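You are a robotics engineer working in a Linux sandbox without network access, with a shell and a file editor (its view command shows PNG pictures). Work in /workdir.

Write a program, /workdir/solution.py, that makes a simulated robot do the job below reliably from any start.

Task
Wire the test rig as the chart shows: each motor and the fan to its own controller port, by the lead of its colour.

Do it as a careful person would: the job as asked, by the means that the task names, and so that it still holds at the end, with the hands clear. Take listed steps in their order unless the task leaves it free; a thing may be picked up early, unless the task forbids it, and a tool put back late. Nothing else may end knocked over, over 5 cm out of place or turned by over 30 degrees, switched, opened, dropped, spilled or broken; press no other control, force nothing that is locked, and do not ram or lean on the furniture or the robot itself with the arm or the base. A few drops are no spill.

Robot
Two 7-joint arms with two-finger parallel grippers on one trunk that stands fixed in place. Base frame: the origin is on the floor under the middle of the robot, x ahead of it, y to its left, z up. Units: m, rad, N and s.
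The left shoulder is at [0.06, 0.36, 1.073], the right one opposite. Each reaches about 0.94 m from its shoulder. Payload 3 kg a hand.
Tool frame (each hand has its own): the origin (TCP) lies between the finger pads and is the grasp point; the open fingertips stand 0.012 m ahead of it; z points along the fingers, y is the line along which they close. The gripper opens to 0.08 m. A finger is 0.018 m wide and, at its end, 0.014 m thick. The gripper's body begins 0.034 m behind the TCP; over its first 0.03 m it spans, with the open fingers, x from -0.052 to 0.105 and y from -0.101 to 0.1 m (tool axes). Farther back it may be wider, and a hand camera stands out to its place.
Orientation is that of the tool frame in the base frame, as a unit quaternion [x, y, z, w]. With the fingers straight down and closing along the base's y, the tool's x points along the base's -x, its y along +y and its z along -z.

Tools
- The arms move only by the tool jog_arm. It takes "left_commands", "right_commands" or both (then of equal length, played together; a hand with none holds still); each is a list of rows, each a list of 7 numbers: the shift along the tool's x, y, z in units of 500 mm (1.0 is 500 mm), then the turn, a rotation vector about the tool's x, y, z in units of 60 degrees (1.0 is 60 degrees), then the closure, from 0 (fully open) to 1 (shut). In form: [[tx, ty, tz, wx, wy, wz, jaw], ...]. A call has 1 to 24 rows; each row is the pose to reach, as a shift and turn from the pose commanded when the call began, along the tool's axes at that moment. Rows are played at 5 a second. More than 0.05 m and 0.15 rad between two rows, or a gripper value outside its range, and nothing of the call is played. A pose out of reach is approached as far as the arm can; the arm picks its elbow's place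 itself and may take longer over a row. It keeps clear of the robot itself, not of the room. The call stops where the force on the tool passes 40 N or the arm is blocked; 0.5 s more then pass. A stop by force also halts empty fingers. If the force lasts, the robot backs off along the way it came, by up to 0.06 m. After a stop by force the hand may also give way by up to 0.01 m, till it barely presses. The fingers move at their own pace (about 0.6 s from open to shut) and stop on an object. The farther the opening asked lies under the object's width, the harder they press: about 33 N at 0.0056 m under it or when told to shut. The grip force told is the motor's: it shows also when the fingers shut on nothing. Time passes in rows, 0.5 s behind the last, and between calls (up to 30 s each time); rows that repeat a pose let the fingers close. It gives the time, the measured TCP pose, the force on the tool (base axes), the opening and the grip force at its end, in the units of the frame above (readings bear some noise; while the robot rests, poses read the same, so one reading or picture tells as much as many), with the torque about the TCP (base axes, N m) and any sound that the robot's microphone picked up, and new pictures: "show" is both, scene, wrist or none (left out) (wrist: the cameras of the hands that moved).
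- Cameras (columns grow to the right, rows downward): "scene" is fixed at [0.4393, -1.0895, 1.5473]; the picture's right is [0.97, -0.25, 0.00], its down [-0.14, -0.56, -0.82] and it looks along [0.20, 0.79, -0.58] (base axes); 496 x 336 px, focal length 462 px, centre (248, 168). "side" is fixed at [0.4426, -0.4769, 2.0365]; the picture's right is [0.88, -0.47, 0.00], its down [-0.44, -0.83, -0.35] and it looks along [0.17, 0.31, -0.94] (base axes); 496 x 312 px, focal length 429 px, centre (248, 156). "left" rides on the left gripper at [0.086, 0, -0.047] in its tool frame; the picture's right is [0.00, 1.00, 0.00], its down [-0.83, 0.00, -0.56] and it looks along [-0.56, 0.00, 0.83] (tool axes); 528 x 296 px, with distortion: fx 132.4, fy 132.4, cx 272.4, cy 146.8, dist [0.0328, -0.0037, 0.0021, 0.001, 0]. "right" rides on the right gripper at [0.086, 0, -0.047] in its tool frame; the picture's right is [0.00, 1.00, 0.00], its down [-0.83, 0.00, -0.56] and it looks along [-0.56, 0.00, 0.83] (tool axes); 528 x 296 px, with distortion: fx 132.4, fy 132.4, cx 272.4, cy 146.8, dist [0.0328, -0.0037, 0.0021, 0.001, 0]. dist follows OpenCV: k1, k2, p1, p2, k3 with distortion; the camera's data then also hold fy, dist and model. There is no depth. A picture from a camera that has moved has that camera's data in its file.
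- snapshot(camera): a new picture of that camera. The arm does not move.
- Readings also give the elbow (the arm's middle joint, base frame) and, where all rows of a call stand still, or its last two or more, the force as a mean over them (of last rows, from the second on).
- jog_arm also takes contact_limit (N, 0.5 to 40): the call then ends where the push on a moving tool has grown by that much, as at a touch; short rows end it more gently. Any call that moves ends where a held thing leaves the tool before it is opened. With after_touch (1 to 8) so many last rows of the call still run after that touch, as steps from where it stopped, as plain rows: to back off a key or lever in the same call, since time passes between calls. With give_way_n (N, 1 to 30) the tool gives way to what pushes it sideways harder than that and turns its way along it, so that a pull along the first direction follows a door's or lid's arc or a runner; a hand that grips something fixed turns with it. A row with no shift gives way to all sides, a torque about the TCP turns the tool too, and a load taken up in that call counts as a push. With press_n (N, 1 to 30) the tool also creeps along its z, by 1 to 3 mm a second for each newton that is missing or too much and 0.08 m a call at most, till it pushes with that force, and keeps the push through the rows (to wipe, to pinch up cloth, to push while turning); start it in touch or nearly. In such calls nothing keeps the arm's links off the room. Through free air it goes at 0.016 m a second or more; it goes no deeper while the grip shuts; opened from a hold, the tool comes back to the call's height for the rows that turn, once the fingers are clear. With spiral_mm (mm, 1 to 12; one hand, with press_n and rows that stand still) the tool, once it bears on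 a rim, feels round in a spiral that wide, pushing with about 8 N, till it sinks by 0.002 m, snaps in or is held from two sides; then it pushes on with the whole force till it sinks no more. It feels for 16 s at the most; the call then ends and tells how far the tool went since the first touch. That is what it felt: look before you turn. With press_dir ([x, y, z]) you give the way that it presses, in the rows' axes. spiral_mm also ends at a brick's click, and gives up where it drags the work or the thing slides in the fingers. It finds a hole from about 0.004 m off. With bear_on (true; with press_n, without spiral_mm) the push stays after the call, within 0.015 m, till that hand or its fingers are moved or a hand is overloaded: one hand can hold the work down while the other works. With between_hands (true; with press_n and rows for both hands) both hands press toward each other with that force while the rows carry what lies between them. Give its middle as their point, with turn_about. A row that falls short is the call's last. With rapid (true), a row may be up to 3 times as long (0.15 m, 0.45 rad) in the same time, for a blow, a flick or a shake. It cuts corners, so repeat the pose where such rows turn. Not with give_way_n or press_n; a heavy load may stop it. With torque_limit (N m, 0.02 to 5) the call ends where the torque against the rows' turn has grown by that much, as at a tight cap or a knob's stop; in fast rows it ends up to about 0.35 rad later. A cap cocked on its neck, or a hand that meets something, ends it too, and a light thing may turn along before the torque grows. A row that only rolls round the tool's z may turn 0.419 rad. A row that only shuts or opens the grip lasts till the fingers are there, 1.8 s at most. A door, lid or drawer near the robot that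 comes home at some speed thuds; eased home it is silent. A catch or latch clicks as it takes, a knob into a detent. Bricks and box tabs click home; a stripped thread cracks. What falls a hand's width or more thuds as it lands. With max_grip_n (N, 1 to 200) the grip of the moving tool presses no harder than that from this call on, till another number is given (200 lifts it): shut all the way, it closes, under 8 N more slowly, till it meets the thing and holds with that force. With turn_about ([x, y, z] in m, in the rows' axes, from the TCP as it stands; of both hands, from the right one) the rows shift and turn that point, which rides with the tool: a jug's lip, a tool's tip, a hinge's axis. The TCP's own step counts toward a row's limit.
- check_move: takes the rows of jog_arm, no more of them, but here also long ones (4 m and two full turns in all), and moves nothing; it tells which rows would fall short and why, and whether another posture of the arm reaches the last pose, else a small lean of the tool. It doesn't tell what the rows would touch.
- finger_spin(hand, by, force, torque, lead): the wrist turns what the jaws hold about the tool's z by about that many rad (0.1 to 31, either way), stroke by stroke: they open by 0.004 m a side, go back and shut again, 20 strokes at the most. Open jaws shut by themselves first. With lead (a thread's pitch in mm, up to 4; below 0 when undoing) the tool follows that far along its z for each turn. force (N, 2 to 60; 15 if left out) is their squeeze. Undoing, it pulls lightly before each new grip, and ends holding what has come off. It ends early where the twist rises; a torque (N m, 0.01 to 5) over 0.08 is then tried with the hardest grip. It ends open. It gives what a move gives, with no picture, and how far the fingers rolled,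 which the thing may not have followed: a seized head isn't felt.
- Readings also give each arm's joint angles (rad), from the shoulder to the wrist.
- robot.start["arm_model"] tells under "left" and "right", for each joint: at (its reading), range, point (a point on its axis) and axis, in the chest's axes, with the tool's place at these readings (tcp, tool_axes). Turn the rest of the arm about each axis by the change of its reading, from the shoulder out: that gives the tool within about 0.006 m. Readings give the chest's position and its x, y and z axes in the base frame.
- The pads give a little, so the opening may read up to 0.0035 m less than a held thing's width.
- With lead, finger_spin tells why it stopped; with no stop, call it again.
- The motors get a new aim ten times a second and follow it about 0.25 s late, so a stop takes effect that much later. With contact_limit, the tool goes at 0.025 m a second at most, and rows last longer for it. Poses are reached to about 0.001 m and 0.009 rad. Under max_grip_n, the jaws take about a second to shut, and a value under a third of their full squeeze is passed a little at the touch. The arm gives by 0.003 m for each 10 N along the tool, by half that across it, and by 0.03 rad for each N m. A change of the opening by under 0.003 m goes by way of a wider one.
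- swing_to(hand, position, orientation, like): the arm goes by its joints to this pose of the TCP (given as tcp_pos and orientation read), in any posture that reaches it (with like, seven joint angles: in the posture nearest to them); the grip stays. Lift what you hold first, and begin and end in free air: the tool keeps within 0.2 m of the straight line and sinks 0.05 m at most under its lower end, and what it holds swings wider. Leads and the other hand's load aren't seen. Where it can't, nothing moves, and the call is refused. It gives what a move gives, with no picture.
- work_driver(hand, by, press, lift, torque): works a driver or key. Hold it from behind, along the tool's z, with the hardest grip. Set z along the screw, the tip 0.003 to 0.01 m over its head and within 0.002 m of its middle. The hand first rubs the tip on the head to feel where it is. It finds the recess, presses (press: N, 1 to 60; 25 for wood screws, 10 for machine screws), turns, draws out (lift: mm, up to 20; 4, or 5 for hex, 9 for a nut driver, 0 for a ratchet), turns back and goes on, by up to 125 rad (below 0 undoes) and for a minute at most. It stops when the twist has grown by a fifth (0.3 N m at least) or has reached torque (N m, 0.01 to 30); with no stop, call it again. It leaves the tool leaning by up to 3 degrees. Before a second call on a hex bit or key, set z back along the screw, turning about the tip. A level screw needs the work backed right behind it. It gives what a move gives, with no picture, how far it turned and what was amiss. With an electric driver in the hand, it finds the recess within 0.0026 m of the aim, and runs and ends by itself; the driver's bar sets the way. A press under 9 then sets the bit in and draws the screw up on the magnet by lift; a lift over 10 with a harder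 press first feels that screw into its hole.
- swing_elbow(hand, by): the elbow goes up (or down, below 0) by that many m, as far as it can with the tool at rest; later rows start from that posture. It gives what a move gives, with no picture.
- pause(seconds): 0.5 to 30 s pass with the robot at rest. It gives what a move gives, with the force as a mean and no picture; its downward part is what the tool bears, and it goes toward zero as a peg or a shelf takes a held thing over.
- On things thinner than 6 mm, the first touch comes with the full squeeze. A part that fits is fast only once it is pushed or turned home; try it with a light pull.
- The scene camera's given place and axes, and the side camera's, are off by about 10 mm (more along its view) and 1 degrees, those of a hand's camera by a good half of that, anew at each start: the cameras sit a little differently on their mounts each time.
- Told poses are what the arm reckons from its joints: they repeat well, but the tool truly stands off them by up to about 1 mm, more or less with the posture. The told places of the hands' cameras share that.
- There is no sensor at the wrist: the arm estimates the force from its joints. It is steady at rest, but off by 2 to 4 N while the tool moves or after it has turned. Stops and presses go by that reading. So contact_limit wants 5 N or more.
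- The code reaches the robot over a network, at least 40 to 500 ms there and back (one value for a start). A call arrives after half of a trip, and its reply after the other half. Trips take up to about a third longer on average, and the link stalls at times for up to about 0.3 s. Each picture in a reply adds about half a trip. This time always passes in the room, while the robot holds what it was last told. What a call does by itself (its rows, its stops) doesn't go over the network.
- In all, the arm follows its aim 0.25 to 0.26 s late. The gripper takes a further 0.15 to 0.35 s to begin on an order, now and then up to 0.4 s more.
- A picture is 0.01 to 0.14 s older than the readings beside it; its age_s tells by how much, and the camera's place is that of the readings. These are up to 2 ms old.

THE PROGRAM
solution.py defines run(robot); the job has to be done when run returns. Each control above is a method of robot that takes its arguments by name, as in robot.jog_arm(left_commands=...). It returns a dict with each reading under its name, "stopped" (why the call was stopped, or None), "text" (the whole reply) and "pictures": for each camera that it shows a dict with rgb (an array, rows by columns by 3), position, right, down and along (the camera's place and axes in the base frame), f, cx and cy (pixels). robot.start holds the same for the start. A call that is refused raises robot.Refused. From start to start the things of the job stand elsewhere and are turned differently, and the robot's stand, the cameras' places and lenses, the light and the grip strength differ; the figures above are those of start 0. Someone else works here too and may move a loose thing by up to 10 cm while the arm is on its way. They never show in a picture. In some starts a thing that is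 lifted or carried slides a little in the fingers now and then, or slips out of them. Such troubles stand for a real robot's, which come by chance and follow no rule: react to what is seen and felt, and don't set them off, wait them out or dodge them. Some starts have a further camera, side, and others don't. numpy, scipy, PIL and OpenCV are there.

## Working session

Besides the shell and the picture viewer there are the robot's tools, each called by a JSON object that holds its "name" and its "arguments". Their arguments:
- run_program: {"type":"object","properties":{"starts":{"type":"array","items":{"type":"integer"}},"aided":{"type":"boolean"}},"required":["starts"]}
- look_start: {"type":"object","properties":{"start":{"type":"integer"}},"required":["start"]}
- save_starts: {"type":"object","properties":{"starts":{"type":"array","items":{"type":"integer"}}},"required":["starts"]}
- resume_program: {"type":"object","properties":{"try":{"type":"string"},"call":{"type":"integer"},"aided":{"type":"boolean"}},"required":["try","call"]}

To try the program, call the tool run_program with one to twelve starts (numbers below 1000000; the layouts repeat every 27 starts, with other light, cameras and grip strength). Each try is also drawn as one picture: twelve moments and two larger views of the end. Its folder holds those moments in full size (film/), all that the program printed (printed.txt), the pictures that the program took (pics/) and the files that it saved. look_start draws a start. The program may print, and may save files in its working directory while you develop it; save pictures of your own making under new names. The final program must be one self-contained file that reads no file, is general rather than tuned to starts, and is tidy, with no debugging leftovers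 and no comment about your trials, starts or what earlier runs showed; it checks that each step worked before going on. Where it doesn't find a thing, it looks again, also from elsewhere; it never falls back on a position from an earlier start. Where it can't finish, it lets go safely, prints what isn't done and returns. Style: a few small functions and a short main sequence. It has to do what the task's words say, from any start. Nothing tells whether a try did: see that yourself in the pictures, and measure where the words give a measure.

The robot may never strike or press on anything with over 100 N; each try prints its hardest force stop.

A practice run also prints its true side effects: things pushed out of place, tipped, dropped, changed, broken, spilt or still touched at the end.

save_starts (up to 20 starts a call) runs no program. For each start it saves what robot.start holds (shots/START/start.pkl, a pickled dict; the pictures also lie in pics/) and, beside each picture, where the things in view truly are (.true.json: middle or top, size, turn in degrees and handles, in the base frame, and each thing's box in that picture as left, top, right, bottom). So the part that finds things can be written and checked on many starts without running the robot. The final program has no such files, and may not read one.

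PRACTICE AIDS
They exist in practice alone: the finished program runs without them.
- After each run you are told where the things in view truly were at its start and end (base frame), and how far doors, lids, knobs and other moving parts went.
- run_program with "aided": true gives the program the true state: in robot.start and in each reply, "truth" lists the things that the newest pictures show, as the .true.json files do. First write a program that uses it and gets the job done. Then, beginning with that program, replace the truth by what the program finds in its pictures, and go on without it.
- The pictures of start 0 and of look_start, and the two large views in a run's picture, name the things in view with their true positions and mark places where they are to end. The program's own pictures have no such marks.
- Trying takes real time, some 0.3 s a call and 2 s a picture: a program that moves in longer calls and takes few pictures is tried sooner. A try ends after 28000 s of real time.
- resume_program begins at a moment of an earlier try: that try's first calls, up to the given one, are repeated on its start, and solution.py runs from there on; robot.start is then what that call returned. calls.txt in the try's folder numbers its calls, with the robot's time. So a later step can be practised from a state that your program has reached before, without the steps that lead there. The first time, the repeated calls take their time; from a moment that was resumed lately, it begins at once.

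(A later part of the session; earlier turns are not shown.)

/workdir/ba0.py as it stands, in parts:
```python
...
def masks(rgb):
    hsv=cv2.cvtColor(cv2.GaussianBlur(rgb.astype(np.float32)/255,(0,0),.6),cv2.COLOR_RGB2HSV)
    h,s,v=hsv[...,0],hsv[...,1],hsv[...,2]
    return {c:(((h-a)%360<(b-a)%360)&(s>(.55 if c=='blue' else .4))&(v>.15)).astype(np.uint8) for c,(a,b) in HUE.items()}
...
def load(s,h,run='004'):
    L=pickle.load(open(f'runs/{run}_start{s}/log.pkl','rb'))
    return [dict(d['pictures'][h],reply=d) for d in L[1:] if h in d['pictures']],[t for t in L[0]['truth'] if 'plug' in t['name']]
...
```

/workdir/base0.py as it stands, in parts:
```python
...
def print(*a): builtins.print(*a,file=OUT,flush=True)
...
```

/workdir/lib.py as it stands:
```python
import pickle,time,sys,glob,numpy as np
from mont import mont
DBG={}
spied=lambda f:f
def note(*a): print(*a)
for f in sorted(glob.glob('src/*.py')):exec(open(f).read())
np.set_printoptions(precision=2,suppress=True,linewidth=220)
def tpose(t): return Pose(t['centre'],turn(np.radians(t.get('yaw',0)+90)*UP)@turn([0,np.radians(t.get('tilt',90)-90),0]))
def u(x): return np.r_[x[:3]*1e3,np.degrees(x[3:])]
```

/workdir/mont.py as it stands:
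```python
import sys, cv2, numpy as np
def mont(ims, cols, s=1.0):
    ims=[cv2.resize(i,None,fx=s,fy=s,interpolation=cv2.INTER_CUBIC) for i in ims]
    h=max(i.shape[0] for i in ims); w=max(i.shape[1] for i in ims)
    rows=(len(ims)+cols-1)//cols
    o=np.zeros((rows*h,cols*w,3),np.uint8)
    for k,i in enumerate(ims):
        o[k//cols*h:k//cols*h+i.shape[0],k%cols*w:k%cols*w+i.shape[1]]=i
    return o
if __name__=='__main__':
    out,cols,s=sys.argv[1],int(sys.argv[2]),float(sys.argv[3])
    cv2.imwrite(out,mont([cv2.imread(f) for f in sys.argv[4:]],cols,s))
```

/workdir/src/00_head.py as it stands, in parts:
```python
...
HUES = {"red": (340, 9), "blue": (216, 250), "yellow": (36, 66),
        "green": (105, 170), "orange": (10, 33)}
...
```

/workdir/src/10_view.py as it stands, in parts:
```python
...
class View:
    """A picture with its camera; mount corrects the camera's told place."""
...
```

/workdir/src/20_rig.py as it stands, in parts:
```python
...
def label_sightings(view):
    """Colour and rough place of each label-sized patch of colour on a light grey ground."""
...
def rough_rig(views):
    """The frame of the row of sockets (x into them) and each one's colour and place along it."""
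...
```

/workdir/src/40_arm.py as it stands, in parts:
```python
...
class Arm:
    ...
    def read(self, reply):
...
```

{"name": "run_program", "arguments": {"starts": [0,3,7,10], "aided": true}}

```text
start 0: the program ran to its end; ended at 597 s after 376 calls; force stops 0; side effects: none; picture: runs/007_start0/film.png
truly, at the start (base frame, m): red lead middle [0.533, 0.142, 0.741]; red plug middle [0.593, 0.227, 0.746], turned -64.0 degrees; red plug middle [0.637, 0.137, 0.746], turned -64.0 degrees; blue lead middle [0.619, 0.07, 0.743]; blue plug middle [0.726, 0.083, 0.746], turned -115.0 degrees; blue plug middle [0.684, -0.007, 0.746], turned -115.0 degrees; yellow lead middle [0.632, -0.048, 0.743]; yellow plug middle [0.735, -0.062, 0.746], turned -126.0 degrees; yellow plug middle [0.676, -0.143, 0.746], turned -126.0 degrees; green lead middle [0.545, -0.138, 0.742]; green plug middle [0.638, -0.09, 0.747], turned -91.0 degrees; green plug middle [0.636, -0.19, 0.746], turned -91.0 degrees; orange lead middle [0.627, -0.364, 0.743]; orange plug middle [0.728, -0.34, 0.746], turned -106.0 degrees; orange plug middle [0.701, -0.437, 0.746], turned -106.0 degrees
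truly, at the end (base frame, m): red lead middle [0.694, 0.09, 0.761]; red plug middle [0.782, 0.16, 0.771], turned -90.0 degrees; red plug middle [0.782, 0.021, 0.771], turned -90.0 degrees; blue lead middle [0.693, 0.027, 0.757]; blue plug middle [0.782, 0.09, 0.771], turned -90.0 degrees; blue plug middle [0.782, -0.027, 0.77], turned -92.0 degrees; yellow lead middle [0.697, -0.157, 0.76]; yellow plug middle [0.782, -0.075, 0.771], turned -90.0 degrees; yellow plug middle [0.782, -0.24, 0.771], turned -90.0 degrees; green lead middle [0.699, -0.213, 0.761]; green plug middle [0.782, -0.123, 0.771], turned -89.0 degrees; green plug middle [0.782, -0.305, 0.77], turned -92.0 degrees; orange lead middle [0.702, -0.271, 0.76]; orange plug middle [0.782, -0.172, 0.771], turned -88.0 degrees; orange plug middle [0.782, -0.37, 0.771], turned -91.0 degrees

start 3: the program ran to its end; ended at 673 s after 383 calls; force stops 0; side effects: none; picture: runs/007_start3/film.png
truly, at the start (base frame, m): red lead middle [0.64, 0.344, 0.743]; red plug middle [0.712, 0.42, 0.746], turned -72.0 degrees; red plug middle [0.743, 0.325, 0.746], turned -72.0 degrees; blue lead middle [0.552, 0.081, 0.742]; blue plug middle [0.638, 0.14, 0.746], turned -84.0 degrees; blue plug middle [0.648, 0.04, 0.746], turned -84.0 degrees; yellow lead middle [0.681, 0.11, 0.743]; yellow plug middle [0.749, 0.18, 0.746], turned -80.0 degrees; yellow plug middle [0.767, 0.082, 0.746], turned -79.0 degrees; green lead middle [0.63, 0.003, 0.745]; green plug middle [0.728, 0.025, 0.746], turned -104.0 degrees; green plug middle [0.704, -0.072, 0.746], turned -104.0 degrees; orange lead middle [0.547, -0.163, 0.742]; orange plug middle [0.625, -0.094, 0.746], turned -78.0 degrees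; orange plug middle [0.647, -0.192, 0.746], turned -78.0 degrees
truly, at the end (base frame, m): red lead middle [0.694, 0.241, 0.759]; red plug middle [0.782, 0.31, 0.77], turned -90.0 degrees; red plug middle [0.782, 0.171, 0.771], turned -90.0 degrees; blue lead middle [0.683, 0.174, 0.751]; blue plug middle [0.782, 0.24, 0.77], turned -90.0 degrees; blue plug middle [0.746, 0.062, 0.747], turned -127.0 degrees; yellow lead middle [0.649, 0.049, 0.746]; yellow plug middle [0.782, 0.075, 0.768], turned -90.0 degrees; yellow plug middle [0.643, -0.058, 0.746], turned -141.0 degrees; green lead middle [0.701, -0.065, 0.755]; green plug middle [0.782, 0.025, 0.77], turned -85.0 degrees; green plug middle [0.782, -0.155, 0.77], turned -91.0 degrees; orange lead middle [0.701, -0.119, 0.762]; orange plug middle [0.782, -0.022, 0.771], turned -88.0 degrees; orange plug middle [0.781, -0.219, 0.771], turned -94.0 degrees

start 7: the program crashed; ended at 27 s after 20 calls; force stops 0; side effects: none; picture: runs/007_start7/film.png
truly, at the start (base frame, m): red lead middle [0.663, 0.248, 0.743]; red plug middle [0.767, 0.261, 0.746], turned -112.0 degrees; red plug middle [0.73, 0.168, 0.746], turned -112.0 degrees; blue lead middle [0.597, 0.03, 0.744]; blue plug middle [0.676, 0.097, 0.746], turned -79.0 degrees; blue plug middle [0.697, -0.001, 0.747], turned -79.0 degrees; yellow lead middle [0.675, 0.001, 0.743]; yellow plug middle [0.773, 0.038, 0.746], turned -98.0 degrees; yellow plug middle [0.759, -0.062, 0.746], turned -98.0 degrees; green lead middle [0.635, -0.147, 0.743]; green plug middle [0.739, -0.14, 0.746], turned -115.0 degrees; green plug middle [0.697, -0.231, 0.746], turned -115.0 degrees; orange lead middle [0.633, -0.378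, 0.743]; orange plug middle [0.726, -0.331, 0.746], turned -92.0 degrees; orange plug middle [0.723, -0.431, 0.746], turned -92.0 degrees
truly, at the end (base frame, m): red lead middle [0.663, 0.248, 0.743]; red plug middle [0.767, 0.261, 0.746], turned -112.0 degrees; red plug middle [0.73, 0.168, 0.746], turned -112.0 degrees; blue lead middle [0.597, 0.03, 0.744]; blue plug middle [0.676, 0.097, 0.746], turned -79.0 degrees; blue plug middle [0.697, -0.001, 0.747], turned -79.0 degrees; yellow lead middle [0.675, 0.001, 0.743]; yellow plug middle [0.773, 0.038, 0.746], turned -98.0 degrees; yellow plug middle [0.759, -0.062, 0.746], turned -98.0 degrees; green lead middle [0.635, -0.147, 0.743]; green plug middle [0.739, -0.14, 0.746], turned -115.0 degrees; green plug middle [0.697, -0.231, 0.746], turned -115.0 degrees; orange lead middle [0.633, -0.378, 0.743]; orange plug middle [0.726, -0.331, 0.746], turned -92.0 degrees; orange plug middle [0.723, -0.431, 0.746], turned -92.0 degrees
Traceback (most recent call last):
  File "solution.py", line 19, in run
    try: main(Spy(robot))
         ~~~~^^^^^^^^^^^^
  File "solution.py", line 915, in run
    survey(robot, arms)
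    ~~~~~~^^^^^^^^^^^^^
  File "solution.py", line 568, in survey
    raise Trouble("not all the sockets were found")
<run_path>.Trouble: not all the sockets were found

start 10: the program ran to its end; ended at 540 s after 360 calls; force stops 0; side effects: none; picture: runs/007_start10/film.png
truly, at the start (base frame, m): red lead middle [0.668, 0.222, 0.743]; red plug middle [0.731, 0.305, 0.746], turned -66.0 degrees; red plug middle [0.772, 0.213, 0.746], turned -66.0 degrees; blue lead middle [0.645, 0.082, 0.743]; blue plug middle [0.726, 0.148, 0.746], turned -80.0 degrees; blue plug middle [0.744, 0.049, 0.746], turned -80.0 degrees; yellow lead middle [0.654, -0.048, 0.743]; yellow plug middle [0.749, -0.005, 0.746], turned -94.0 degrees; yellow plug middle [0.741, -0.105, 0.746], turned -94.0 degrees; green lead middle [0.635, -0.102, 0.744]; green plug middle [0.731, -0.061, 0.746], turned -95.0 degrees; green plug middle [0.721, -0.161, 0.746], turned -95.0 degrees; orange lead middle [0.538, -0.212, 0.742]; orange plug middle [0.642, -0.209, 0.746], turned -117.0 degrees; orange plug middle [0.597, -0.298, 0.746], turned -117.0 degrees
truly, at the end (base frame, m): red lead middle [0.694, 0.141, 0.76]; red plug middle [0.782, 0.21, 0.771], turned -90.0 degrees; red plug middle [0.782, 0.071, 0.771], turned -90.0 degrees; blue lead middle [0.693, 0.082, 0.754]; blue plug middle [0.782, 0.14, 0.771], turned -90.0 degrees; blue plug middle [0.782, 0.023, 0.768], turned -90.0 degrees; yellow lead middle [0.697, -0.107, 0.758]; yellow plug middle [0.782, -0.026, 0.771], turned -89.0 degrees; yellow plug middle [0.782, -0.19, 0.771], turned -92.0 degrees; green lead middle [0.699, -0.165, 0.76]; green plug middle [0.782, -0.073, 0.77], turned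 -89.0 degrees; green plug middle [0.782, -0.255, 0.77], turned -90.0 degrees; orange lead middle [0.702, -0.22, 0.761]; orange plug middle [0.782, -0.122, 0.771], turned -89.0 degrees; orange plug middle [0.782, -0.32, 0.771], turned -90.0 degrees; wiring chart middle [1.002, 0.035, 0.873], turned -90.0 degrees
```

```bash
cd /workdir; cut -c1-230 runs/007_start0/out.txt | grep -v "^\[[0-9]*\] LOOK" | head -64; tail -1 runs/007_start{0,3,10}/out.txt 2>/dev/null || for s in 0 3 10; do tail -n1 runs/007_start$s/out.txt; done
```

```text
[34] left mount [ 1.553 -1.329 -2.441  3.775  0.762 10.141] rig [ 0.795 -0.122  0.77 ] -0.0004132967022336435 [1 1 1 1 1 1 0 0 0 0] [ 0.16   0.09   0.021 -0.027 -0.075 -0.123 -0.171 -0.24  -0.308 -0.366]
[47] right mount [ 3.04  -3.513 -0.554  1.661 -4.459 -6.012] rig [ 0.795 -0.122  0.77 ] -0.00074634738814215 [1 1 1 1 1 1 1 1 1 1] [ 0.159  0.09   0.021 -0.027 -0.075 -0.123 -0.171 -0.24  -0.305 -0.37 ]
[51] STEP right orange 6 t 78.5 [(0, 3.4), (2, 1.8), (1, 0.8), (3, 1.9), (4, 1.6), (7, 2.9), (5, 2.9), (8, 1.9), (6, 0.7), (9, 1.5)]
[56]    free fit (0.7291 -0.3403 0.7450 yaw -15.4 up -0.2) 0.11945562519173779
[56]    fit (0.7290 -0.3404 0.7453 yaw -15.4 up -0.4) 0.11889147460568848 cover 0.0 err [ 1.1 -0.1 -0.7  0.1  0.4  0.6]
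[59]    down [ 0.273 -0.263  0.26 ] [-0.7  0.5  1.6]
[60]    width 0.0152 33.2
[62]    in hand [ 0.8 -0.  -0.6 -0.2 -3.5 -0.4] 0.4302333856173326 true [-1.3  0.2  0.7  0.2  1.  -0.2] cover 0.0055147058823529415 0.0152
[64]    >> the right tool went since the first touch: [0.0061, -0.0001, 0.0004] | heard: snap | stopped in row 3 (right hand): it sank and bears again, or is held from two sides; the commanded pose is now the measured one
[64]    pushed 4.299999999999997 [1.377 0.027 1.174] [-1.7 -0.6  0.2]
[65]    pull [0.1 0.  0. ] [ 4.6 -0.5  0. ] True True
[68]       true orange [([0.782, -0.171, 0.771], 0.0, 85), ([0.698, -0.389, 0.746], -62.0, 90)]
[73] STEP left blue 1 t 113.4 [(0, 3.3), (2, 1.8), (1, 0.8), (3, 2.0), (4, 1.8), (7, 2.9), (5, 2.9), (8, 1.6), (9, 1.0)]
[78]    free fit (0.7263 0.0838 0.7445 yaw -24.7 up 1.3) 0.1638196408735163
[78]    fit (0.7259 0.0837 0.7457 yaw -24.8 up -0.4) 0.18653419676197183 cover 0.0 err [-0.3  0.6 -0.3  0.4  0.4  0.2]
[81]    down [2.664 0.149 3.42 ] [2.4 0.7 1.3]
[82]    width 0.0152 33.1
[84]    in hand [-1.9 -0.  -1.8  0.1 -2.1  0.8] 0.3943106398935601 true [-3.  -0.6 -2.1  0.3  0.3  0.7] cover 0.0 0.0152
[86]    >> the left tool went since the first touch: [0.0081, -0.0002, -0.0009] | heard: snap | stopped in row 3 (left hand): it sank and bears again, or is held from two sides; the commanded pose is now the measured one
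[86]    pushed 3.4000000000000057 [ 3.843 -0.213  4.235] [-2.5  0.3 -0.4]
[87]    pull [0.1 0.  0.1] [ 4.4  0.1 -2.4] True True
[90]       true blue [([0.782, 0.09, 0.771], 0.0, 85), ([0.685, -0.008, 0.746], -31.0, 90)]
[96] STEP right orange 9 t 148.9 [(0, 3.4), (2, 1.7), (3, 1.5), (4, 1.8), (7, 2.9), (5, 2.9), (8, 1.7), (9, 1.1)]
[101]    free fit (0.6994 -0.3887 0.7449 yaw -61.5 up -0.9) 0.11986555107571517
[101]    fit (0.6993 -0.3888 0.7453 yaw -61.5 up -0.5) 0.11951924212381686 cover 0.0 err [ 0.4  1.2 -0.7  0.5  0.5  0.5]
[104]    down [-0.843 -0.52  -0.699] [ 0.6 -0.8  1.1]
[105]    width 0.0152 32.5
[107]    in hand [ 1.2 -0.2  0.2 -0.1 -5.3 -0.5] 0.42478798415786023 true [-0.7 -0.4  2.  -0.   1.3 -0. ] cover 0.0 0.0152
[109]    >> the right tool went since the first touch: [0.0063, -0.0005, 0.0002] | heard: snap | stopped in row 3 (right hand): it sank and bears again, or is held from two sides; the commanded pose is now the measured one
[109]    pushed 4.800000000000011 [ 1.125 -0.8    0.474] [-2.2 -0.7 -1.1]
[110]    pull [0.1 0.  0. ] [ 1.9 -2.1 -1.5] True True
[113]       true orange [([0.782, -0.171, 0.771], 1.0, 86), ([0.782, -0.37, 0.771], 0.0, 85)]
[119] STEP right blue 3 t 189.1 [(0, 3.4), (2, 1.7), (3, 1.5), (4, 1.6), (7, 2.9), (5, 2.8), (8, 1.6)]
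[124]    free fit (0.6848 -0.0083 0.7462 yaw -29.5 up -1.6) 0.1558165741737722
[124]    fit (0.6851 -0.0079 0.7458 yaw -30.0 up -0.8) 0.16828993726301442 cover 0.0 err [ 0.1  0.1 -0.2 -1.2  0.8  1. ]
[127]    down [ 0.172 -0.018  0.12 ] [ 0.  -2.1  2.7]
[128]    width 0.0152 32.7
[130]    in hand [ 1.   0.1 -0.9  0.2 -2.6 -0.3] 0.4327266102772032 true [ 0.  -0.1  1.2 -0.1  0.8  0.1] cover 0.001838235294117647 0.0152
[132]    >> the right tool went since the first touch: [0.0067, -0.0007, 0.0006] | heard: snap | stopped in row 3 (right hand): it sank and bears again, or is held from two sides; the commanded pose is now the measured one
[132]    pushed 4.5 [0.57  0.119 0.974] [-2.2 -1.1 -1.9]
[133]    pull [0.1 0.  0.1] [ 3.1 -0.7 -3.2] True True
[136]       true blue [([0.782, 0.09, 0.771], 0.0, 86), ([0.782, -0.027, 0.771], 0.0, 87)]
[141] STEP right yellow 4 t 225.2 [(0, 3.4), (2, 1.6), (4, 1.6), (7, 2.2), (5, 2.8), (8, 1.6)]
[146]    free fit (0.7358 -0.0609 0.7452 yaw -38.6 up 0.7) 0.11175072855424685
[146]    fit (0.7356 -0.0611 0.7456 yaw -38.3 up 0.1) 0.11094895278863443 cover 0.0 err [ 0.5  0.3 -0.4  0.6 -0.1 -0.3]
[146]    STAGE [  0.1   1.    0.1   6.1   0.  -13. ] (0.7304 -0.0761 0.7470 yaw -5.8 up 0.0) 0.6349350074041659
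[149]    down [ 0.393 -0.255 -0.436] [0.6 0.5 2.5]
[150]    width 0.0152 32.9
[155]       true yellow [([0.733, -0.078, 0.746], -33.0, 90), ([0.676, -0.143, 0.746], -37.0, 90)]
[160] STEP left red 2 t 257.3 [(0, 3.3), (2, 1.6), (4, 2.3), (7, 2.9), (5, 3.0), (8, 1.6)]
[165]    free fit (0.6376 0.1371 0.7451 yaw 26.1 up 0.9) 0.10080225478445946
[165]    fit (0.6374 0.1371 0.7457 yaw 26.0 up -0.1) 0.10680246210681321 cover 0.0 err [ 0.4 -0.1 -0.3  0.6  0.1  0. ]
[168]    down [-0.703  0.969 -1.329] [-0.6 -1.8  1.8]
[169]    width 0.0152 33.1
[171]    in hand [ 0.5  0.3  1.4  0.1 -4.2  0.9] 0.3898342496582822 true [-0.9  0.1  1.7 -0.   1.3  1. ] cover 0.0 0.0152
[173]    >> the left tool went since the first touch: [0.0063, 0.0005, 0.0004] | heard: snap | stopped in row 3 (left hand): it sank and bears again, or is held from two sides; the commanded pose is now the measured one
[173]    pushed 4.300000000000011 [ 1.271 -0.441 -0.165] [-4.2 -0.8  2.3]
[174]    pull [0.1 0.  0.1] [ 2.9 -2.6 -0.4] True True
[177]       true red [([0.606, 0.219, 0.746], 87.0, 90), ([0.782, 0.021, 0.771], 0.0, 85)]
[183] STEP right green 8 t 296.5 [(0, 1.9), (4, 2.3), (7, 2.9), (5, 3.0), (8, 1.6)]
[188]    free fit (0.6370 -0.1898 0.7447 yaw -1.0 up 0.1) 0.15104399058959211
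[188]    fit (0.6368 -0.1895 0.7453 yaw -1.4 up -0.6) 0.17397616102930819 cover 0.0 err [ 0.8  0.5 -0.7 -0.2  0.6 -0.4]
[191]    down [-0.724 -0.231 -1.129] [ 1.5 -0.4  0.5]
[192]    width 0.0152 33.2
[376] wall 838.8872578144073 cpu 27.130505162
[383] wall 882.767564535141 cpu 25.377800302
[360] wall 784.4623358249664 cpu 23.051709112
```

View /workdir/runs/007_start0/film.png

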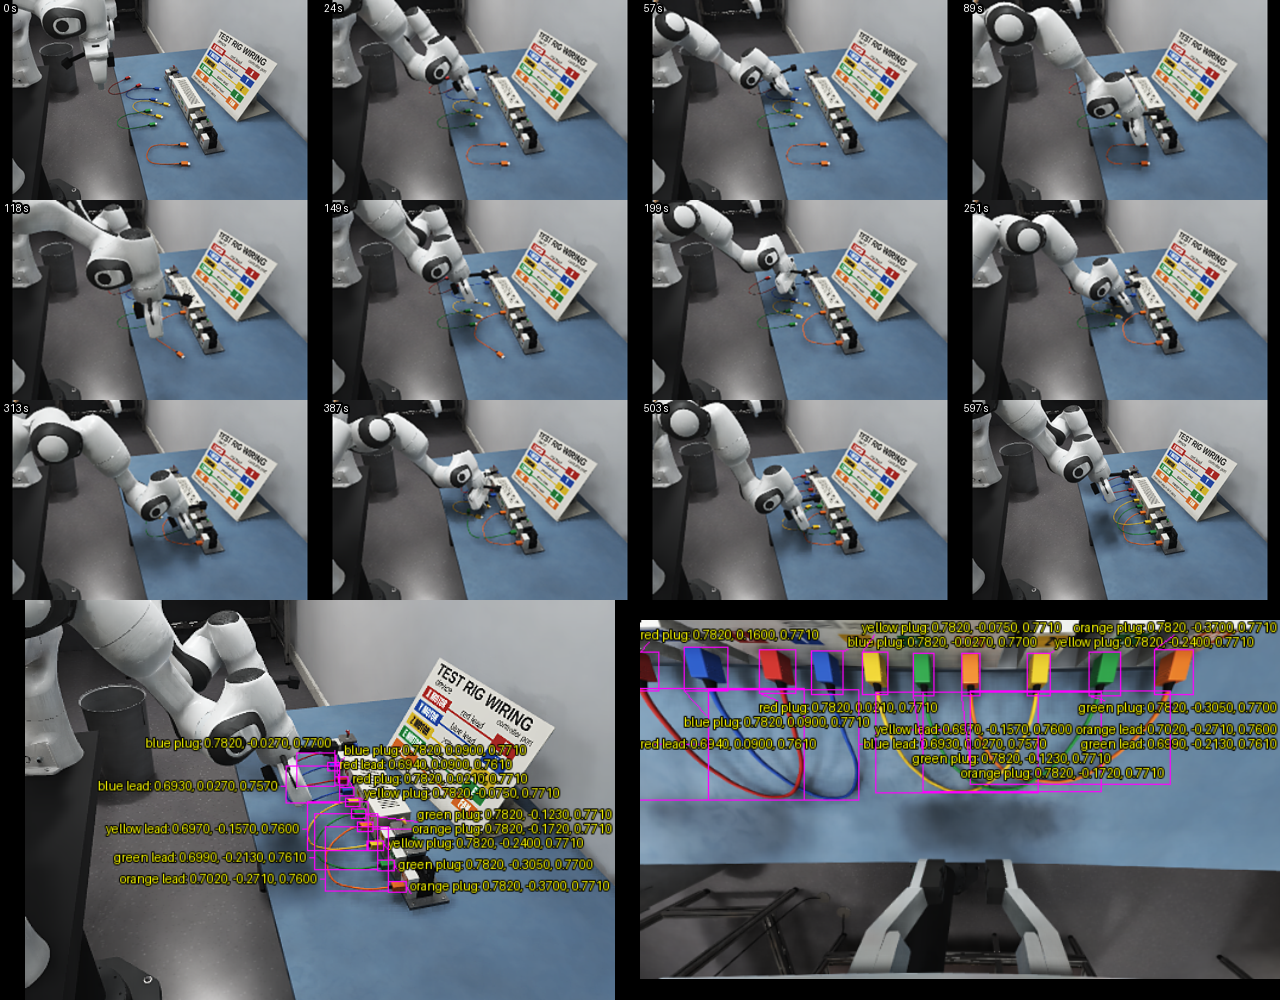

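```bash
cd /workdir && cat > sm.py <<'E'
import sys,re
for d in sys.argv[1:]:
    print('==',d);line=''
    for l in open(f'runs/{d}/out.txt'):
        m=re.match(r'\[(\d+)\]\s+(.*)',l)
        if not m: line+='\n'+l.rstrip();continue
        n,t=m.groups();t=re.sub(r'\s+',' ',t)
        if t.startswith('STEP'):print(line);w=t.split();line=f'[{n}] {w[1][0].upper()} {w[2]} {w[3]}:'
        elif t.startswith('fit'):
            m=re.match(r'fit \((\S+) (\S+) (\S+) yaw (\S+) up (\S+)\) (\S+) cover (\S+) err (.*)',t);g=m.groups()
            line+=' @%.3f %.3f %.0f°'%(float(g[0]),float(g[1]),float(g[3]))
            if float(g[2])>.748 or abs(float(g[4]))>3:line+=f' z{g[2]} up{g[4]}'
            if float(g[5])>.25:line+=' mis%.2f'%float(g[5])
            if float(g[6])>.02:line+=' cov%.2f'%float(g[6])
            e=[float(x) for x in g[7].strip('[]').split()]
            if max(map(abs,e[:3]))>2.2 or max(map(abs,e[3:]))>5:line+=' ERR'+g[7]
        elif t.startswith('down'):
            z=float(re.findall(r'-?\d+\.?\d*',t)[2])
            if abs(z)>1.8:line+=' dz%.1f'%z
        elif t.startswith('width'):line+=' w%.1f'%(float(t.split()[1])*1e3)
        elif t.startswith('in hand'):
            v=[float(x) for x in re.findall(r'-?\d+\.?\d*(?:e-?\d+)?',t)]
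            line+=' held(%.1f %.1f %.0f|%.1f %.1f %.0f m%.2f)'%(v[0],v[2],v[4],v[7],v[9],v[11],v[6])
            if v[13]>.03:line+=' hcov%.2f'%v[13]
        elif t.startswith('pushed'):
            v=[float(x) for x in re.findall(r'-?\d+\.?\d*',t)];line+=' push %.0fs(%.1f %.1f %.1f)'%tuple(v[:4])
        elif t.startswith('pull'):line+=' OK' if t.endswith('True True') else ' '+t
        elif t.startswith('>>'):
            if 'snap' in t and 'sank' in t:continue
            line+=f' <{n}:'+t[3:].replace('; the commanded pose is now the measured one','').replace('stopped in row','row')[:150]+'>'
        elif t.startswith(('LOOK','free fit','true','left mount','right mount')):pass
        else:line+=' '+t[:140]
    print(line)
E
python sm.py 007_start0 007_start3 007_start10
```

```text
== 007_start0

[51] R orange 6: @0.729 -0.340 -15° w15.2 held(0.8 -0.6 -4|-1.3 0.7 1 m0.43) push 4s(1.4 0.0 1.2) OK
[73] L blue 1: @0.726 0.084 -25° dz3.4 w15.2 held(-1.9 -1.8 -2|-3.0 -2.1 0 m0.39) push 3s(3.8 -0.2 4.2) OK
[96] R orange 9: @0.699 -0.389 -62° w15.2 held(1.2 0.2 -5|-0.7 2.0 1 m0.42) push 5s(1.1 -0.8 0.5) OK
[119] R blue 3: @0.685 -0.008 -30° w15.2 held(1.0 -0.9 -3|0.0 1.2 1 m0.43) push 4s(0.6 0.1 1.0) OK
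[141] R yellow 4: @0.736 -0.061 -38° STAGE [ 0.1 1. 0.1 6.1 0. -13. ] (0.7304 -0.0761 0.7470 yaw -5.8 up 0.0) 0.6349350074041659 w15.2
[160] L red 2: @0.637 0.137 26° w15.2 held(0.5 1.4 -4|-0.9 1.7 1 m0.39) push 4s(1.3 -0.4 -0.2) OK
[183] R green 8: @0.637 -0.190 -1° w15.2 held(-0.1 -0.7 -0|-0.2 2.2 -0 m0.39) push 10s(-0.5 -1.4 -1.5) OK
[206] L red 0: @0.606 0.219 88° w15.2 held(0.4 0.1 -2|0.1 2.1 1 m0.39) push 4s(1.2 0.0 -0.6) OK
[228] R yellow 4: @0.734 -0.077 -33° w15.2 held(2.0 -0.4 -13|0.5 -0.2 -1 m0.44) NOT IN
[248] R yellow 4: @0.731 -0.077 -30° dz2.0 w15.2 held(2.0 -0.3 -13|0.7 -0.1 1 m0.44) NOT IN
[268] R yellow 7: @0.678 -0.142 -34° w15.2 held(1.7 -1.5 -12|1.2 -0.5 2 m0.44) NOT IN
[288] R green 5: @0.694 -0.162 37° w15.2 held(0.9 -0.2 -2|-1.0 -0.3 1 m0.38) push 5s(1.7 -0.1 2.3) OK
[311] R yellow 7: @0.732 -0.232 -0° w15.2 held(1.2 -1.0 -7|-1.2 1.6 -0 m0.45) push 4s(1.6 -0.5 1.7) OK
[334] R yellow 4: @0.741 -0.084 31° STAGE [ 0.7 0. -1.5 -10.4 0. -4.8] (0.7304 -0.0836 0.7470 yaw 4.6 up 0.0) 0 dz1.8 w15.2
[353] R yellow 4: @0.734 -0.086 31° w15.2 held(0.9 -0.6 -3|-1.1 1.1 1 m0.43) push 4s(1.4 -0.0 0.7) OK END [0, 1, 2, 3, 4, 5, 6, 7, 8, 9] wall 838.8872578144073 cpu 27.130505162
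== 007_start3

[39] R orange 9: @0.646 -0.192 12° w15.3 held(2.6 -1.2 -10|1.9 2.8 -0 m0.35) push 4s(0.9 -0.5 3.3) OK
[61] L blue 1: @0.637 0.141 6° cov0.02 w15.3 held(1.6 -0.6 -2|2.3 1.6 1 m0.40) push 6s(-0.5 -0.0 0.5) OK
[84] L green 5: @0.728 0.026 -14° w15.0 held(0.3 1.4 -2|-0.8 1.4 1 m0.33) push 4s(2.3 -0.4 0.8) OK
[106] R green 8: @0.703 -0.071 -15° w15.3 held(-1.4 -1.1 1|0.8 2.7 0 m0.36) push 7s(0.6 -0.7 -2.3) OK
[128] R orange 6: @0.633 -0.089 62° w15.3 held(-0.9 -1.5 -5|-0.2 2.1 -0 m0.36) push 4s(2.3 0.3 0.7) OK
[151] L blue 3: @0.655 0.029 -73° STAGE [0. 0. 0. 0. 0. 0.] (0.6992 0.1185 0.7465 yaw -10.9 up 0.0) 4.182836395298649 w15.0
[171] L blue 3: @0.699 0.116 -25° STAGE [0. 0. 0. 0. 0. 0.] (0.7142 0.1155 0.7465 yaw -3.7 up 0.0) 4.166462890556245 w15.3
[190] R yellow 7: @0.764 0.081 11° STAGE [ 1.7 1. -3.3 -9.5 2.1 -20.1] (0.6237 -0.0538 0.7465 yaw 1.5 up 0.0) 0.7439588991392388 <198:row 7 (right hand): the force on the tool changed by as much as was asked; the commanded pose now lies on the row's line, as far along as the tool got> dz4.3 TROUBLE something is in the fingers' way
[205] R yellow 7: @0.764 0.081 11° STAGE [ 1.7 1. -3.3 -9.5 2.1 -20.1] (0.6237 -0.0538 0.7465 yaw 1.5 up 0.0) 0.7440106027150845 dz3.5 w15.0
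[224] L red 2: @0.742 0.326 18° STAGE [ 0.7 0. -1.5 -10.4 0. -4.8] (0.7141 0.1909 0.7465 yaw 2.7 up 0.0) 0.00717793636997495 w15.3
[244] L red 0: @0.706 0.398 42° w15.0 held(-0.5 -2.2 -0|0.2 1.1 0 m0.39) push 7s(0.9 0.0 0.4) OK
[266] L red 2: @0.717 0.189 -17° w15.0 held(-0.3 -0.3 -1|0.4 1.7 -0 m0.38) push 5s(1.1 -0.1 0.0) OK
[288] L yellow 4: @0.706 0.116 28° w15.0 held(0.4 -1.6 -4|-0.2 1.7 -0 m0.39) hcov0.05 push 4s(1.4 -0.3 1.8) OK
[311] L blue 3: @0.734 0.050 -47° z0.7470 up-10.9 ERR[-1.5 0.5 -1.8 2.6 21. -0.6] STAGE [ 1.6 0. -3.4 15.6 -0. 7.3] (0.7141 0.1402 0.7465 yaw -7.1 up 0.0) 2.2071007538759437e-18 w0.0 TROUBLE the fingers shut on nothing
[327] L blue 3: @0.746 0.063 -37° ERR[-1.1 0.4 -2. 0.5 5.8 -0.2] STAGE [ 2. 1.9 -3.2 27.3 -4.3 -18.7] (0.7291 0.1379 0.7465 yaw -18.6 up 0.0) 2.1574302235608106e-18 <335:row 7 (left hand): the force on the tool changed by as much as was asked; the commanded pose now lies on the row's line, as far along as the tool got> dz4.7 TROUBLE something is in the fingers' way
[342] L blue 3: @0.745 0.063 -37° ERR[-1.2 0.3 -2. 0.5 6. -0.3] STAGE [ 2. 1.9 -3.2 27.3 -4.3 -18.7] (0.7291 0.1378 0.7465 yaw -18.6 up 0.0) 2.3807231089107123e-18 <350:row 7 (left hand): the force on the tool changed by as much as was asked; the commanded pose now lies on the row's line, as far along as the tool got> dz4.3 TROUBLE something is in the fingers' way
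[357] L blue 3: @0.745 0.063 -37° ERR[-1.1 0.2 -2.5 0.5 6.1 -0.2] STAGE [ 2. 1.9 -3.2 27.3 -4.3 -18.7] (0.7291 0.1378 0.7465 yaw -18.6 up 0.0) 1.7338192399386429e-18 <365:row 7 (left hand): the force on the tool changed by as much as was asked; the commanded pose now lies on the row's line, as far along as the tool got> dz5.3 TROUBLE something is in the fingers' way
[372] L blue 3: @0.745 0.063 -37° ERR[-1.2 0.4 -2.2 0.5 5.7 -0.2] STAGE [ 2. 1.9 -3.2 27.3 -4.3 -18.7] (0.7291 0.1380 0.7465 yaw -18.6 up 0.0) 8.084409328184378e-19 <380:row 7 (left hand): the force on the tool changed by as much as was asked; the commanded pose now lies on the row's line, as far along as the tool got> dz4.6 TROUBLE something is in the fingers' way END [0, 1, 2, 4, 5, 6, 8, 9] wall 882.767564535141 cpu 25.377800302
== 007_start10

[39] L blue 1: @0.726 0.148 10° dz-1.8 w15.2 held(0.3 -0.2 -8|-1.1 3.9 1 m0.41) push 12s(2.3 0.4 -0.3) OK
[62] R yellow 4: @0.749 -0.006 -4° STAGE [ 0.8 -1. -1.5 4.3 1.4 17.8] (0.7302 -0.0060 0.7469 yaw -0.7 up 0.0) 0.25748455243499996 <70:row 6 (right hand): the force on the tool changed by as much as was asked; the commanded pose now lies on the row's line, as far along as the tool got> dz1.9 w15.2
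[82] L blue 3: @0.745 0.050 4° w15.2 held(1.0 0.8 -2|0.1 1.5 0 m0.39) push 4s(1.0 0.1 0.6) OK
[104] L red 2: @0.772 0.213 24° STAGE [ 1.6 0. -3.4 -15.6 -0. -7.3] (0.7145 0.0784 0.7466 yaw 3.5 up 0.0) 0.0016631652288449372 <112:row 7 (left hand): the force on the tool changed by as much as was asked; the commanded pose now lies on the row's line, as far along as the tool got> w15.2
[124] L red 0: @0.722 0.277 38° w15.2 held(-1.0 -1.9 -0|-0.7 1.1 -0 m0.39) push 4s(1.5 0.4 1.5) OK
[146] L red 2: @0.718 0.073 -18° w15.2 held(0.2 0.9 -1|-0.4 2.9 0 m0.39) push 6s(1.0 0.2 -0.9) OK
[168] R green 8: @0.722 -0.162 -6° w15.2 held(3.6 1.5 -16|3.4 0.2 1 m0.56) NOT IN
[189] R yellow 7: @0.743 -0.105 -10° w15.2 held(-0.0 -0.7 -5|-2.0 0.9 -0 m0.45) push 4s(2.9 0.0 1.5) OK
[212] R orange 6: @0.642 -0.209 -26° cov0.02 w15.2 held(-0.6 -2.3 -0|-1.0 0.3 0 m0.42) push 4s(1.9 -0.0 2.3) OK
[234] R green 5: @0.725 -0.076 15° w15.2 held(-0.5 -0.7 1|-0.8 1.3 -0 m0.37) push 5s(0.9 0.2 -0.3) OK
[256] R yellow 4: @0.742 -0.004 37° STAGE [ 1.6 0. -3.4 -15.6 -0. -7.3] (0.7302 -0.0188 0.7469 yaw 5.5 up 0.0) 0.07535329799538952 dz2.3 w15.2
[275] R green 8: @0.717 -0.234 -34° w15.2 held(-1.3 -1.3 2|-0.6 2.0 0 m0.39) push 5s(0.8 0.1 -0.9) OK
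[298] R yellow 4: @0.732 -0.022 31° w15.2 held(1.0 -0.6 -5|-0.2 2.1 1 m0.40) push 5s(0.8 0.1 0.8) OK
[320] R orange 9: @0.607 -0.297 -83° w15.2 <330:row 9 (right hand): the held thing left the tool> TROUBLE the plug was lost or held back on the way
[338] R orange 9: @0.641 -0.299 -71° w15.2 held(0.1 -1.6 -2|-0.8 0.9 0 m0.43) push 4s(1.1 0.1 1.5) OK END [0, 1, 2, 3, 4, 5, 6, 7, 8, 9] wall 784.4623358249664 cpu 23.051709112
```

```bash
cd /workdir && cat > pv.py <<'E'
import sys,pickle,cv2,numpy as np
from mont import mont
L=pickle.load(open(f'runs/{sys.argv[1]}/log.pkl','rb'));ims=[]
for a in sys.argv[2:]:
    r=[int(x) for x in a.split('-')]
    for n in range(r[0],r[-1]+1):
        for c,p in L[n]['pictures'].items():
            im=p['rgb'][...,::-1].copy();cv2.putText(im,f'{n}{c[0]}',(3,290),0,.5,(0,0,255),2);ims.append(im)
cv2.imwrite('v/a.png',mont(ims,3) if len(ims)>4 else mont(ims,2,1.5));print(len(ims))
E
python pv.py 007_start3 147-156 283-296 306-316 327-333
```

```text
15
```

View /workdir/v/a.png

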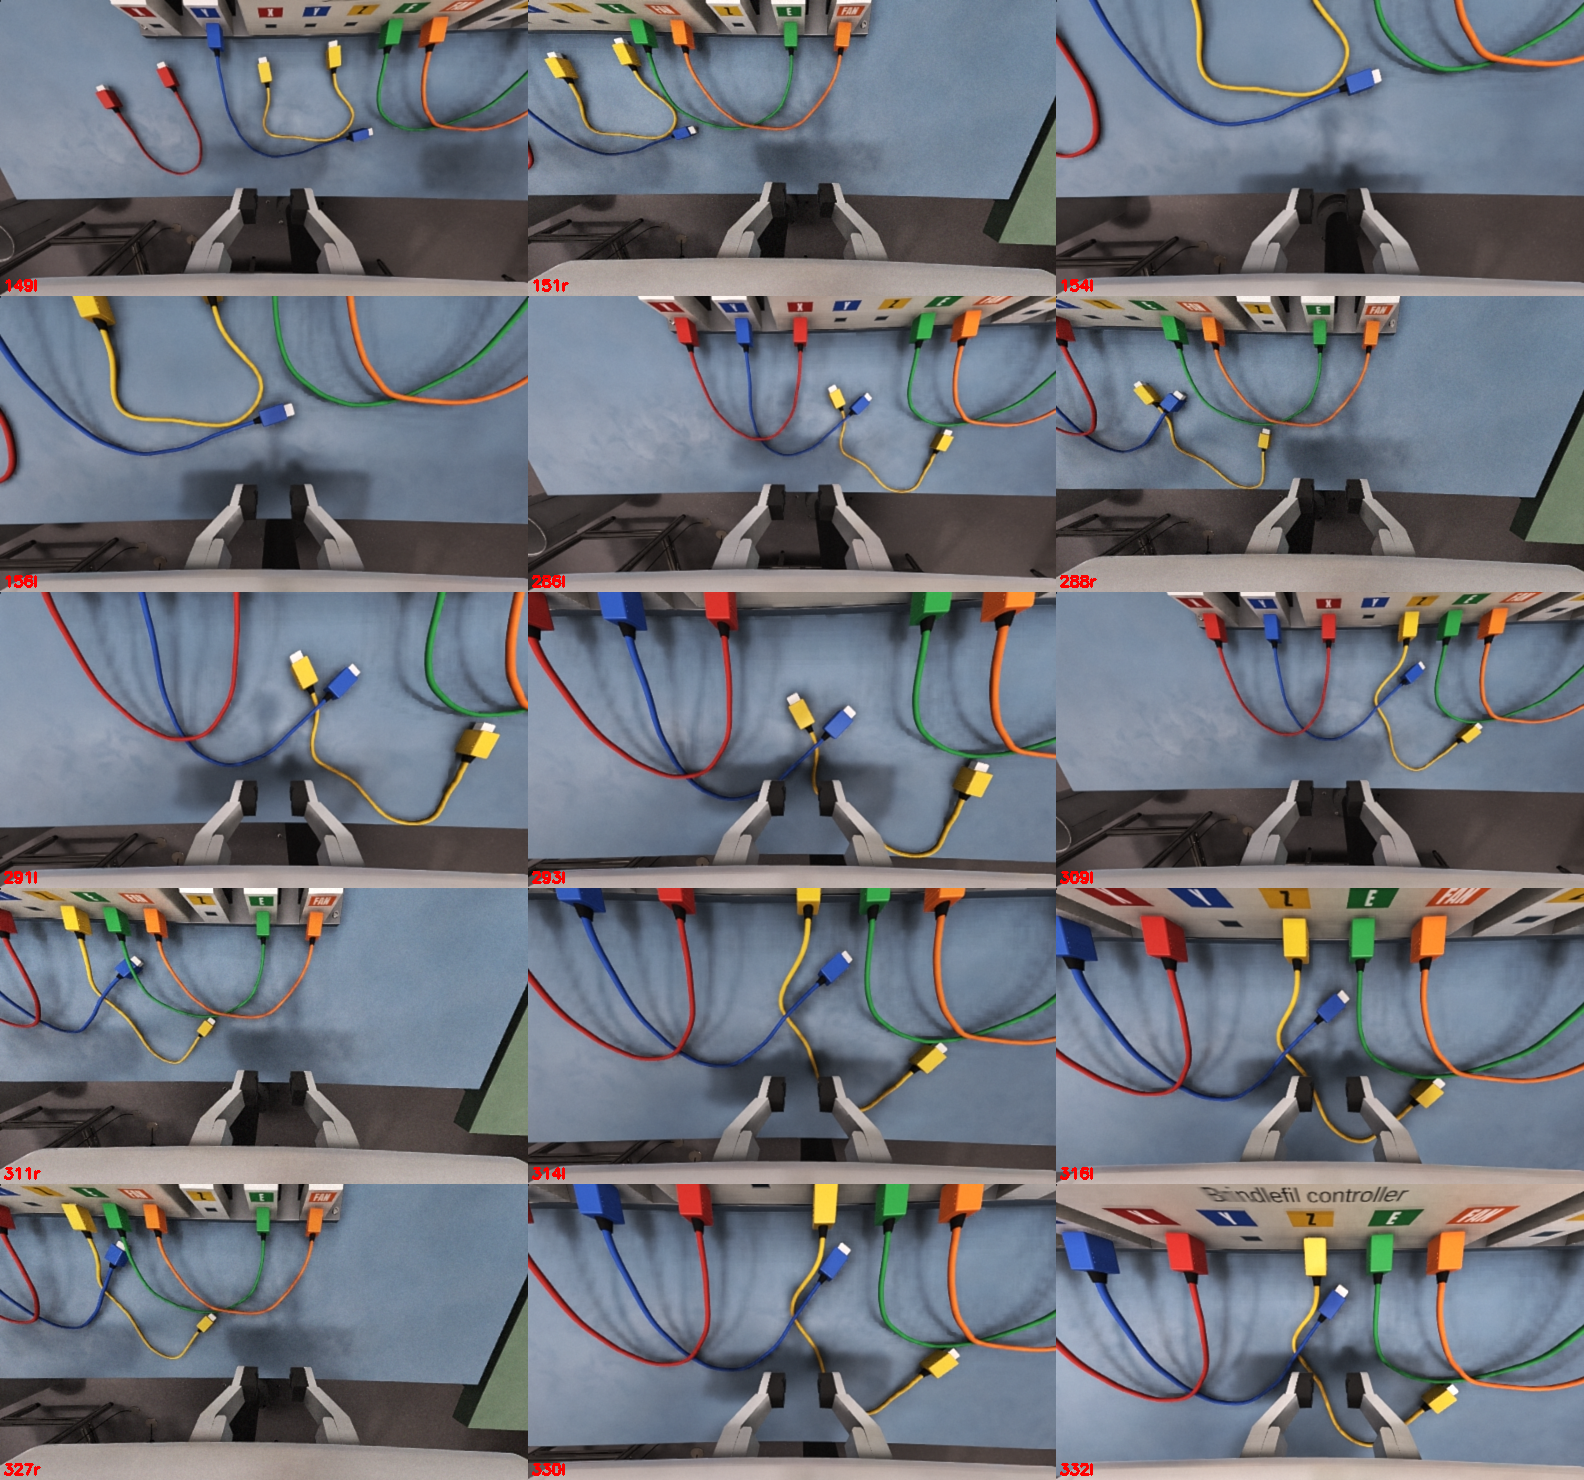

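```bash
cd /workdir && sed -i "s/np.radians(t.get('tilt',90)-90)/np.radians(90-t.get('tilt',90))/" dbg.py lib.py && cat > t_s.py <<'E'
exec(open('lib.py').read())
ims=[]
for r in ('007_start7','007_start0'):
    L=pickle.load(open(f'runs/{r}/log.pkl','rb'))
    V=[View(p) for d in L[1:21] for p in d['pictures'].values()]
    for k in (2,4,6,8):
        f,s=rough_rig(V[:k]);print(r,k,f.p,f.yaw,[(c[0],round(float(y+f.p[1]),3)) for c,y in s])
    for v in V[:2]:
        print([(c[0],p[:2].round(3).tolist()) for c,p in label_sightings(v)])
        im=(v.rgb[...,::-1]*255).astype(np.uint8);m=im//4
        for c,k in zip(HUES,[(0,0,255),(255,60,0),(0,220,220),(0,170,0),(0,130,255)]):m[v.masks[c]>0]=k
        ims+=[im[:130],m[:130]]
cv2.imwrite('v/a.png',mont(ims,2,1.5))
E
python t_s.py
```

```text
007_start7 2 [0.8  0.17 0.77] -0.019999999999999685 [('r', 0.018), ('r', 0.167), ('b', 0.088), ('b', -0.03), ('y', -0.079), ('y', -0.242), ('g', -0.126), ('g', -0.306)]
007_start7 4 [0.8  0.09 0.77] -0.019999999999999685 [('r', 0.016), ('r', 0.165), ('b', -0.031), ('b', 0.091), ('y', -0.079), ('y', -0.242), ('g', -0.127), ('g', -0.307)]
007_start7 6 [0.8  0.09 0.77] -0.019999999999999685 [('r', 0.017), ('r', 0.167), ('b', -0.031), ('b', 0.091), ('y', -0.079), ('y', -0.242), ('g', -0.127), ('g', -0.306)]
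007_start7 8 [0.8  0.09 0.77] -0.019999999999999685 [('r', 0.017), ('r', 0.167), ('b', -0.031), ('b', 0.091), ('y', -0.079), ('y', -0.242), ('g', -0.127), ('g', -0.306), ('o', -0.175)]
[('r', [0.803, 0.167]), ('r', [0.803, 0.022]), ('b', [0.804, 0.094]), ('b', [0.803, -0.029]), ('y', [0.803, -0.079])]
[('r', [0.795, 0.015]), ('b', [0.795, -0.032]), ('b', [0.795, 0.083]), ('y', [0.795, -0.079]), ('y', [0.796, -0.242]), ('g', [0.795, -0.126]), ('g', [0.796, -0.306])]
007_start0 2 [ 0.79 -0.03  0.77] 3.3306690738754696e-16 [('r', 0.023), ('r', 0.163), ('b', 0.091), ('b', -0.024), ('y', -0.072), ('y', -0.239), ('g', -0.12), ('g', -0.304), ('o', -0.368)]
007_start0 4 [ 0.79 -0.03  0.77] 3.3306690738754696e-16 [('r', 0.023), ('r', 0.163), ('b', -0.024), ('b', 0.094), ('y', -0.075), ('y', -0.239), ('g', -0.122), ('g', -0.303), ('o', -0.368)]
007_start0 6 [0.79 0.09 0.77] 3.3306690738754696e-16 [('r', 0.023), ('r', 0.163), ('b', -0.024), ('b', 0.093), ('y', -0.074), ('y', -0.239), ('g', -0.122), ('g', -0.304), ('o', -0.368)]
007_start0 8 [ 0.79 -0.12  0.77] 3.3306690738754696e-16 [('r', 0.023), ('r', 0.163), ('b', -0.024), ('b', 0.093), ('y', -0.074), ('y', -0.238), ('g', -0.122), ('g', -0.303), ('o', -0.366), ('o', -0.171)]
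[('r', [0.792, 0.163]), ('r', [0.793, 0.026]), ('b', [0.792, 0.094]), ('b', [0.793, -0.022]), ('y', [0.793, -0.069]), ('g', [0.794, -0.118])]
[('r', [0.792, 0.021]), ('b', [0.792, -0.027]), ('b', [0.792, 0.089]), ('y', [0.791, -0.239]), ('y', [0.791, -0.075]), ('g', [0.791, -0.122]), ('g', [0.791, -0.304]), ('o', [0.789, -0.368])]
```

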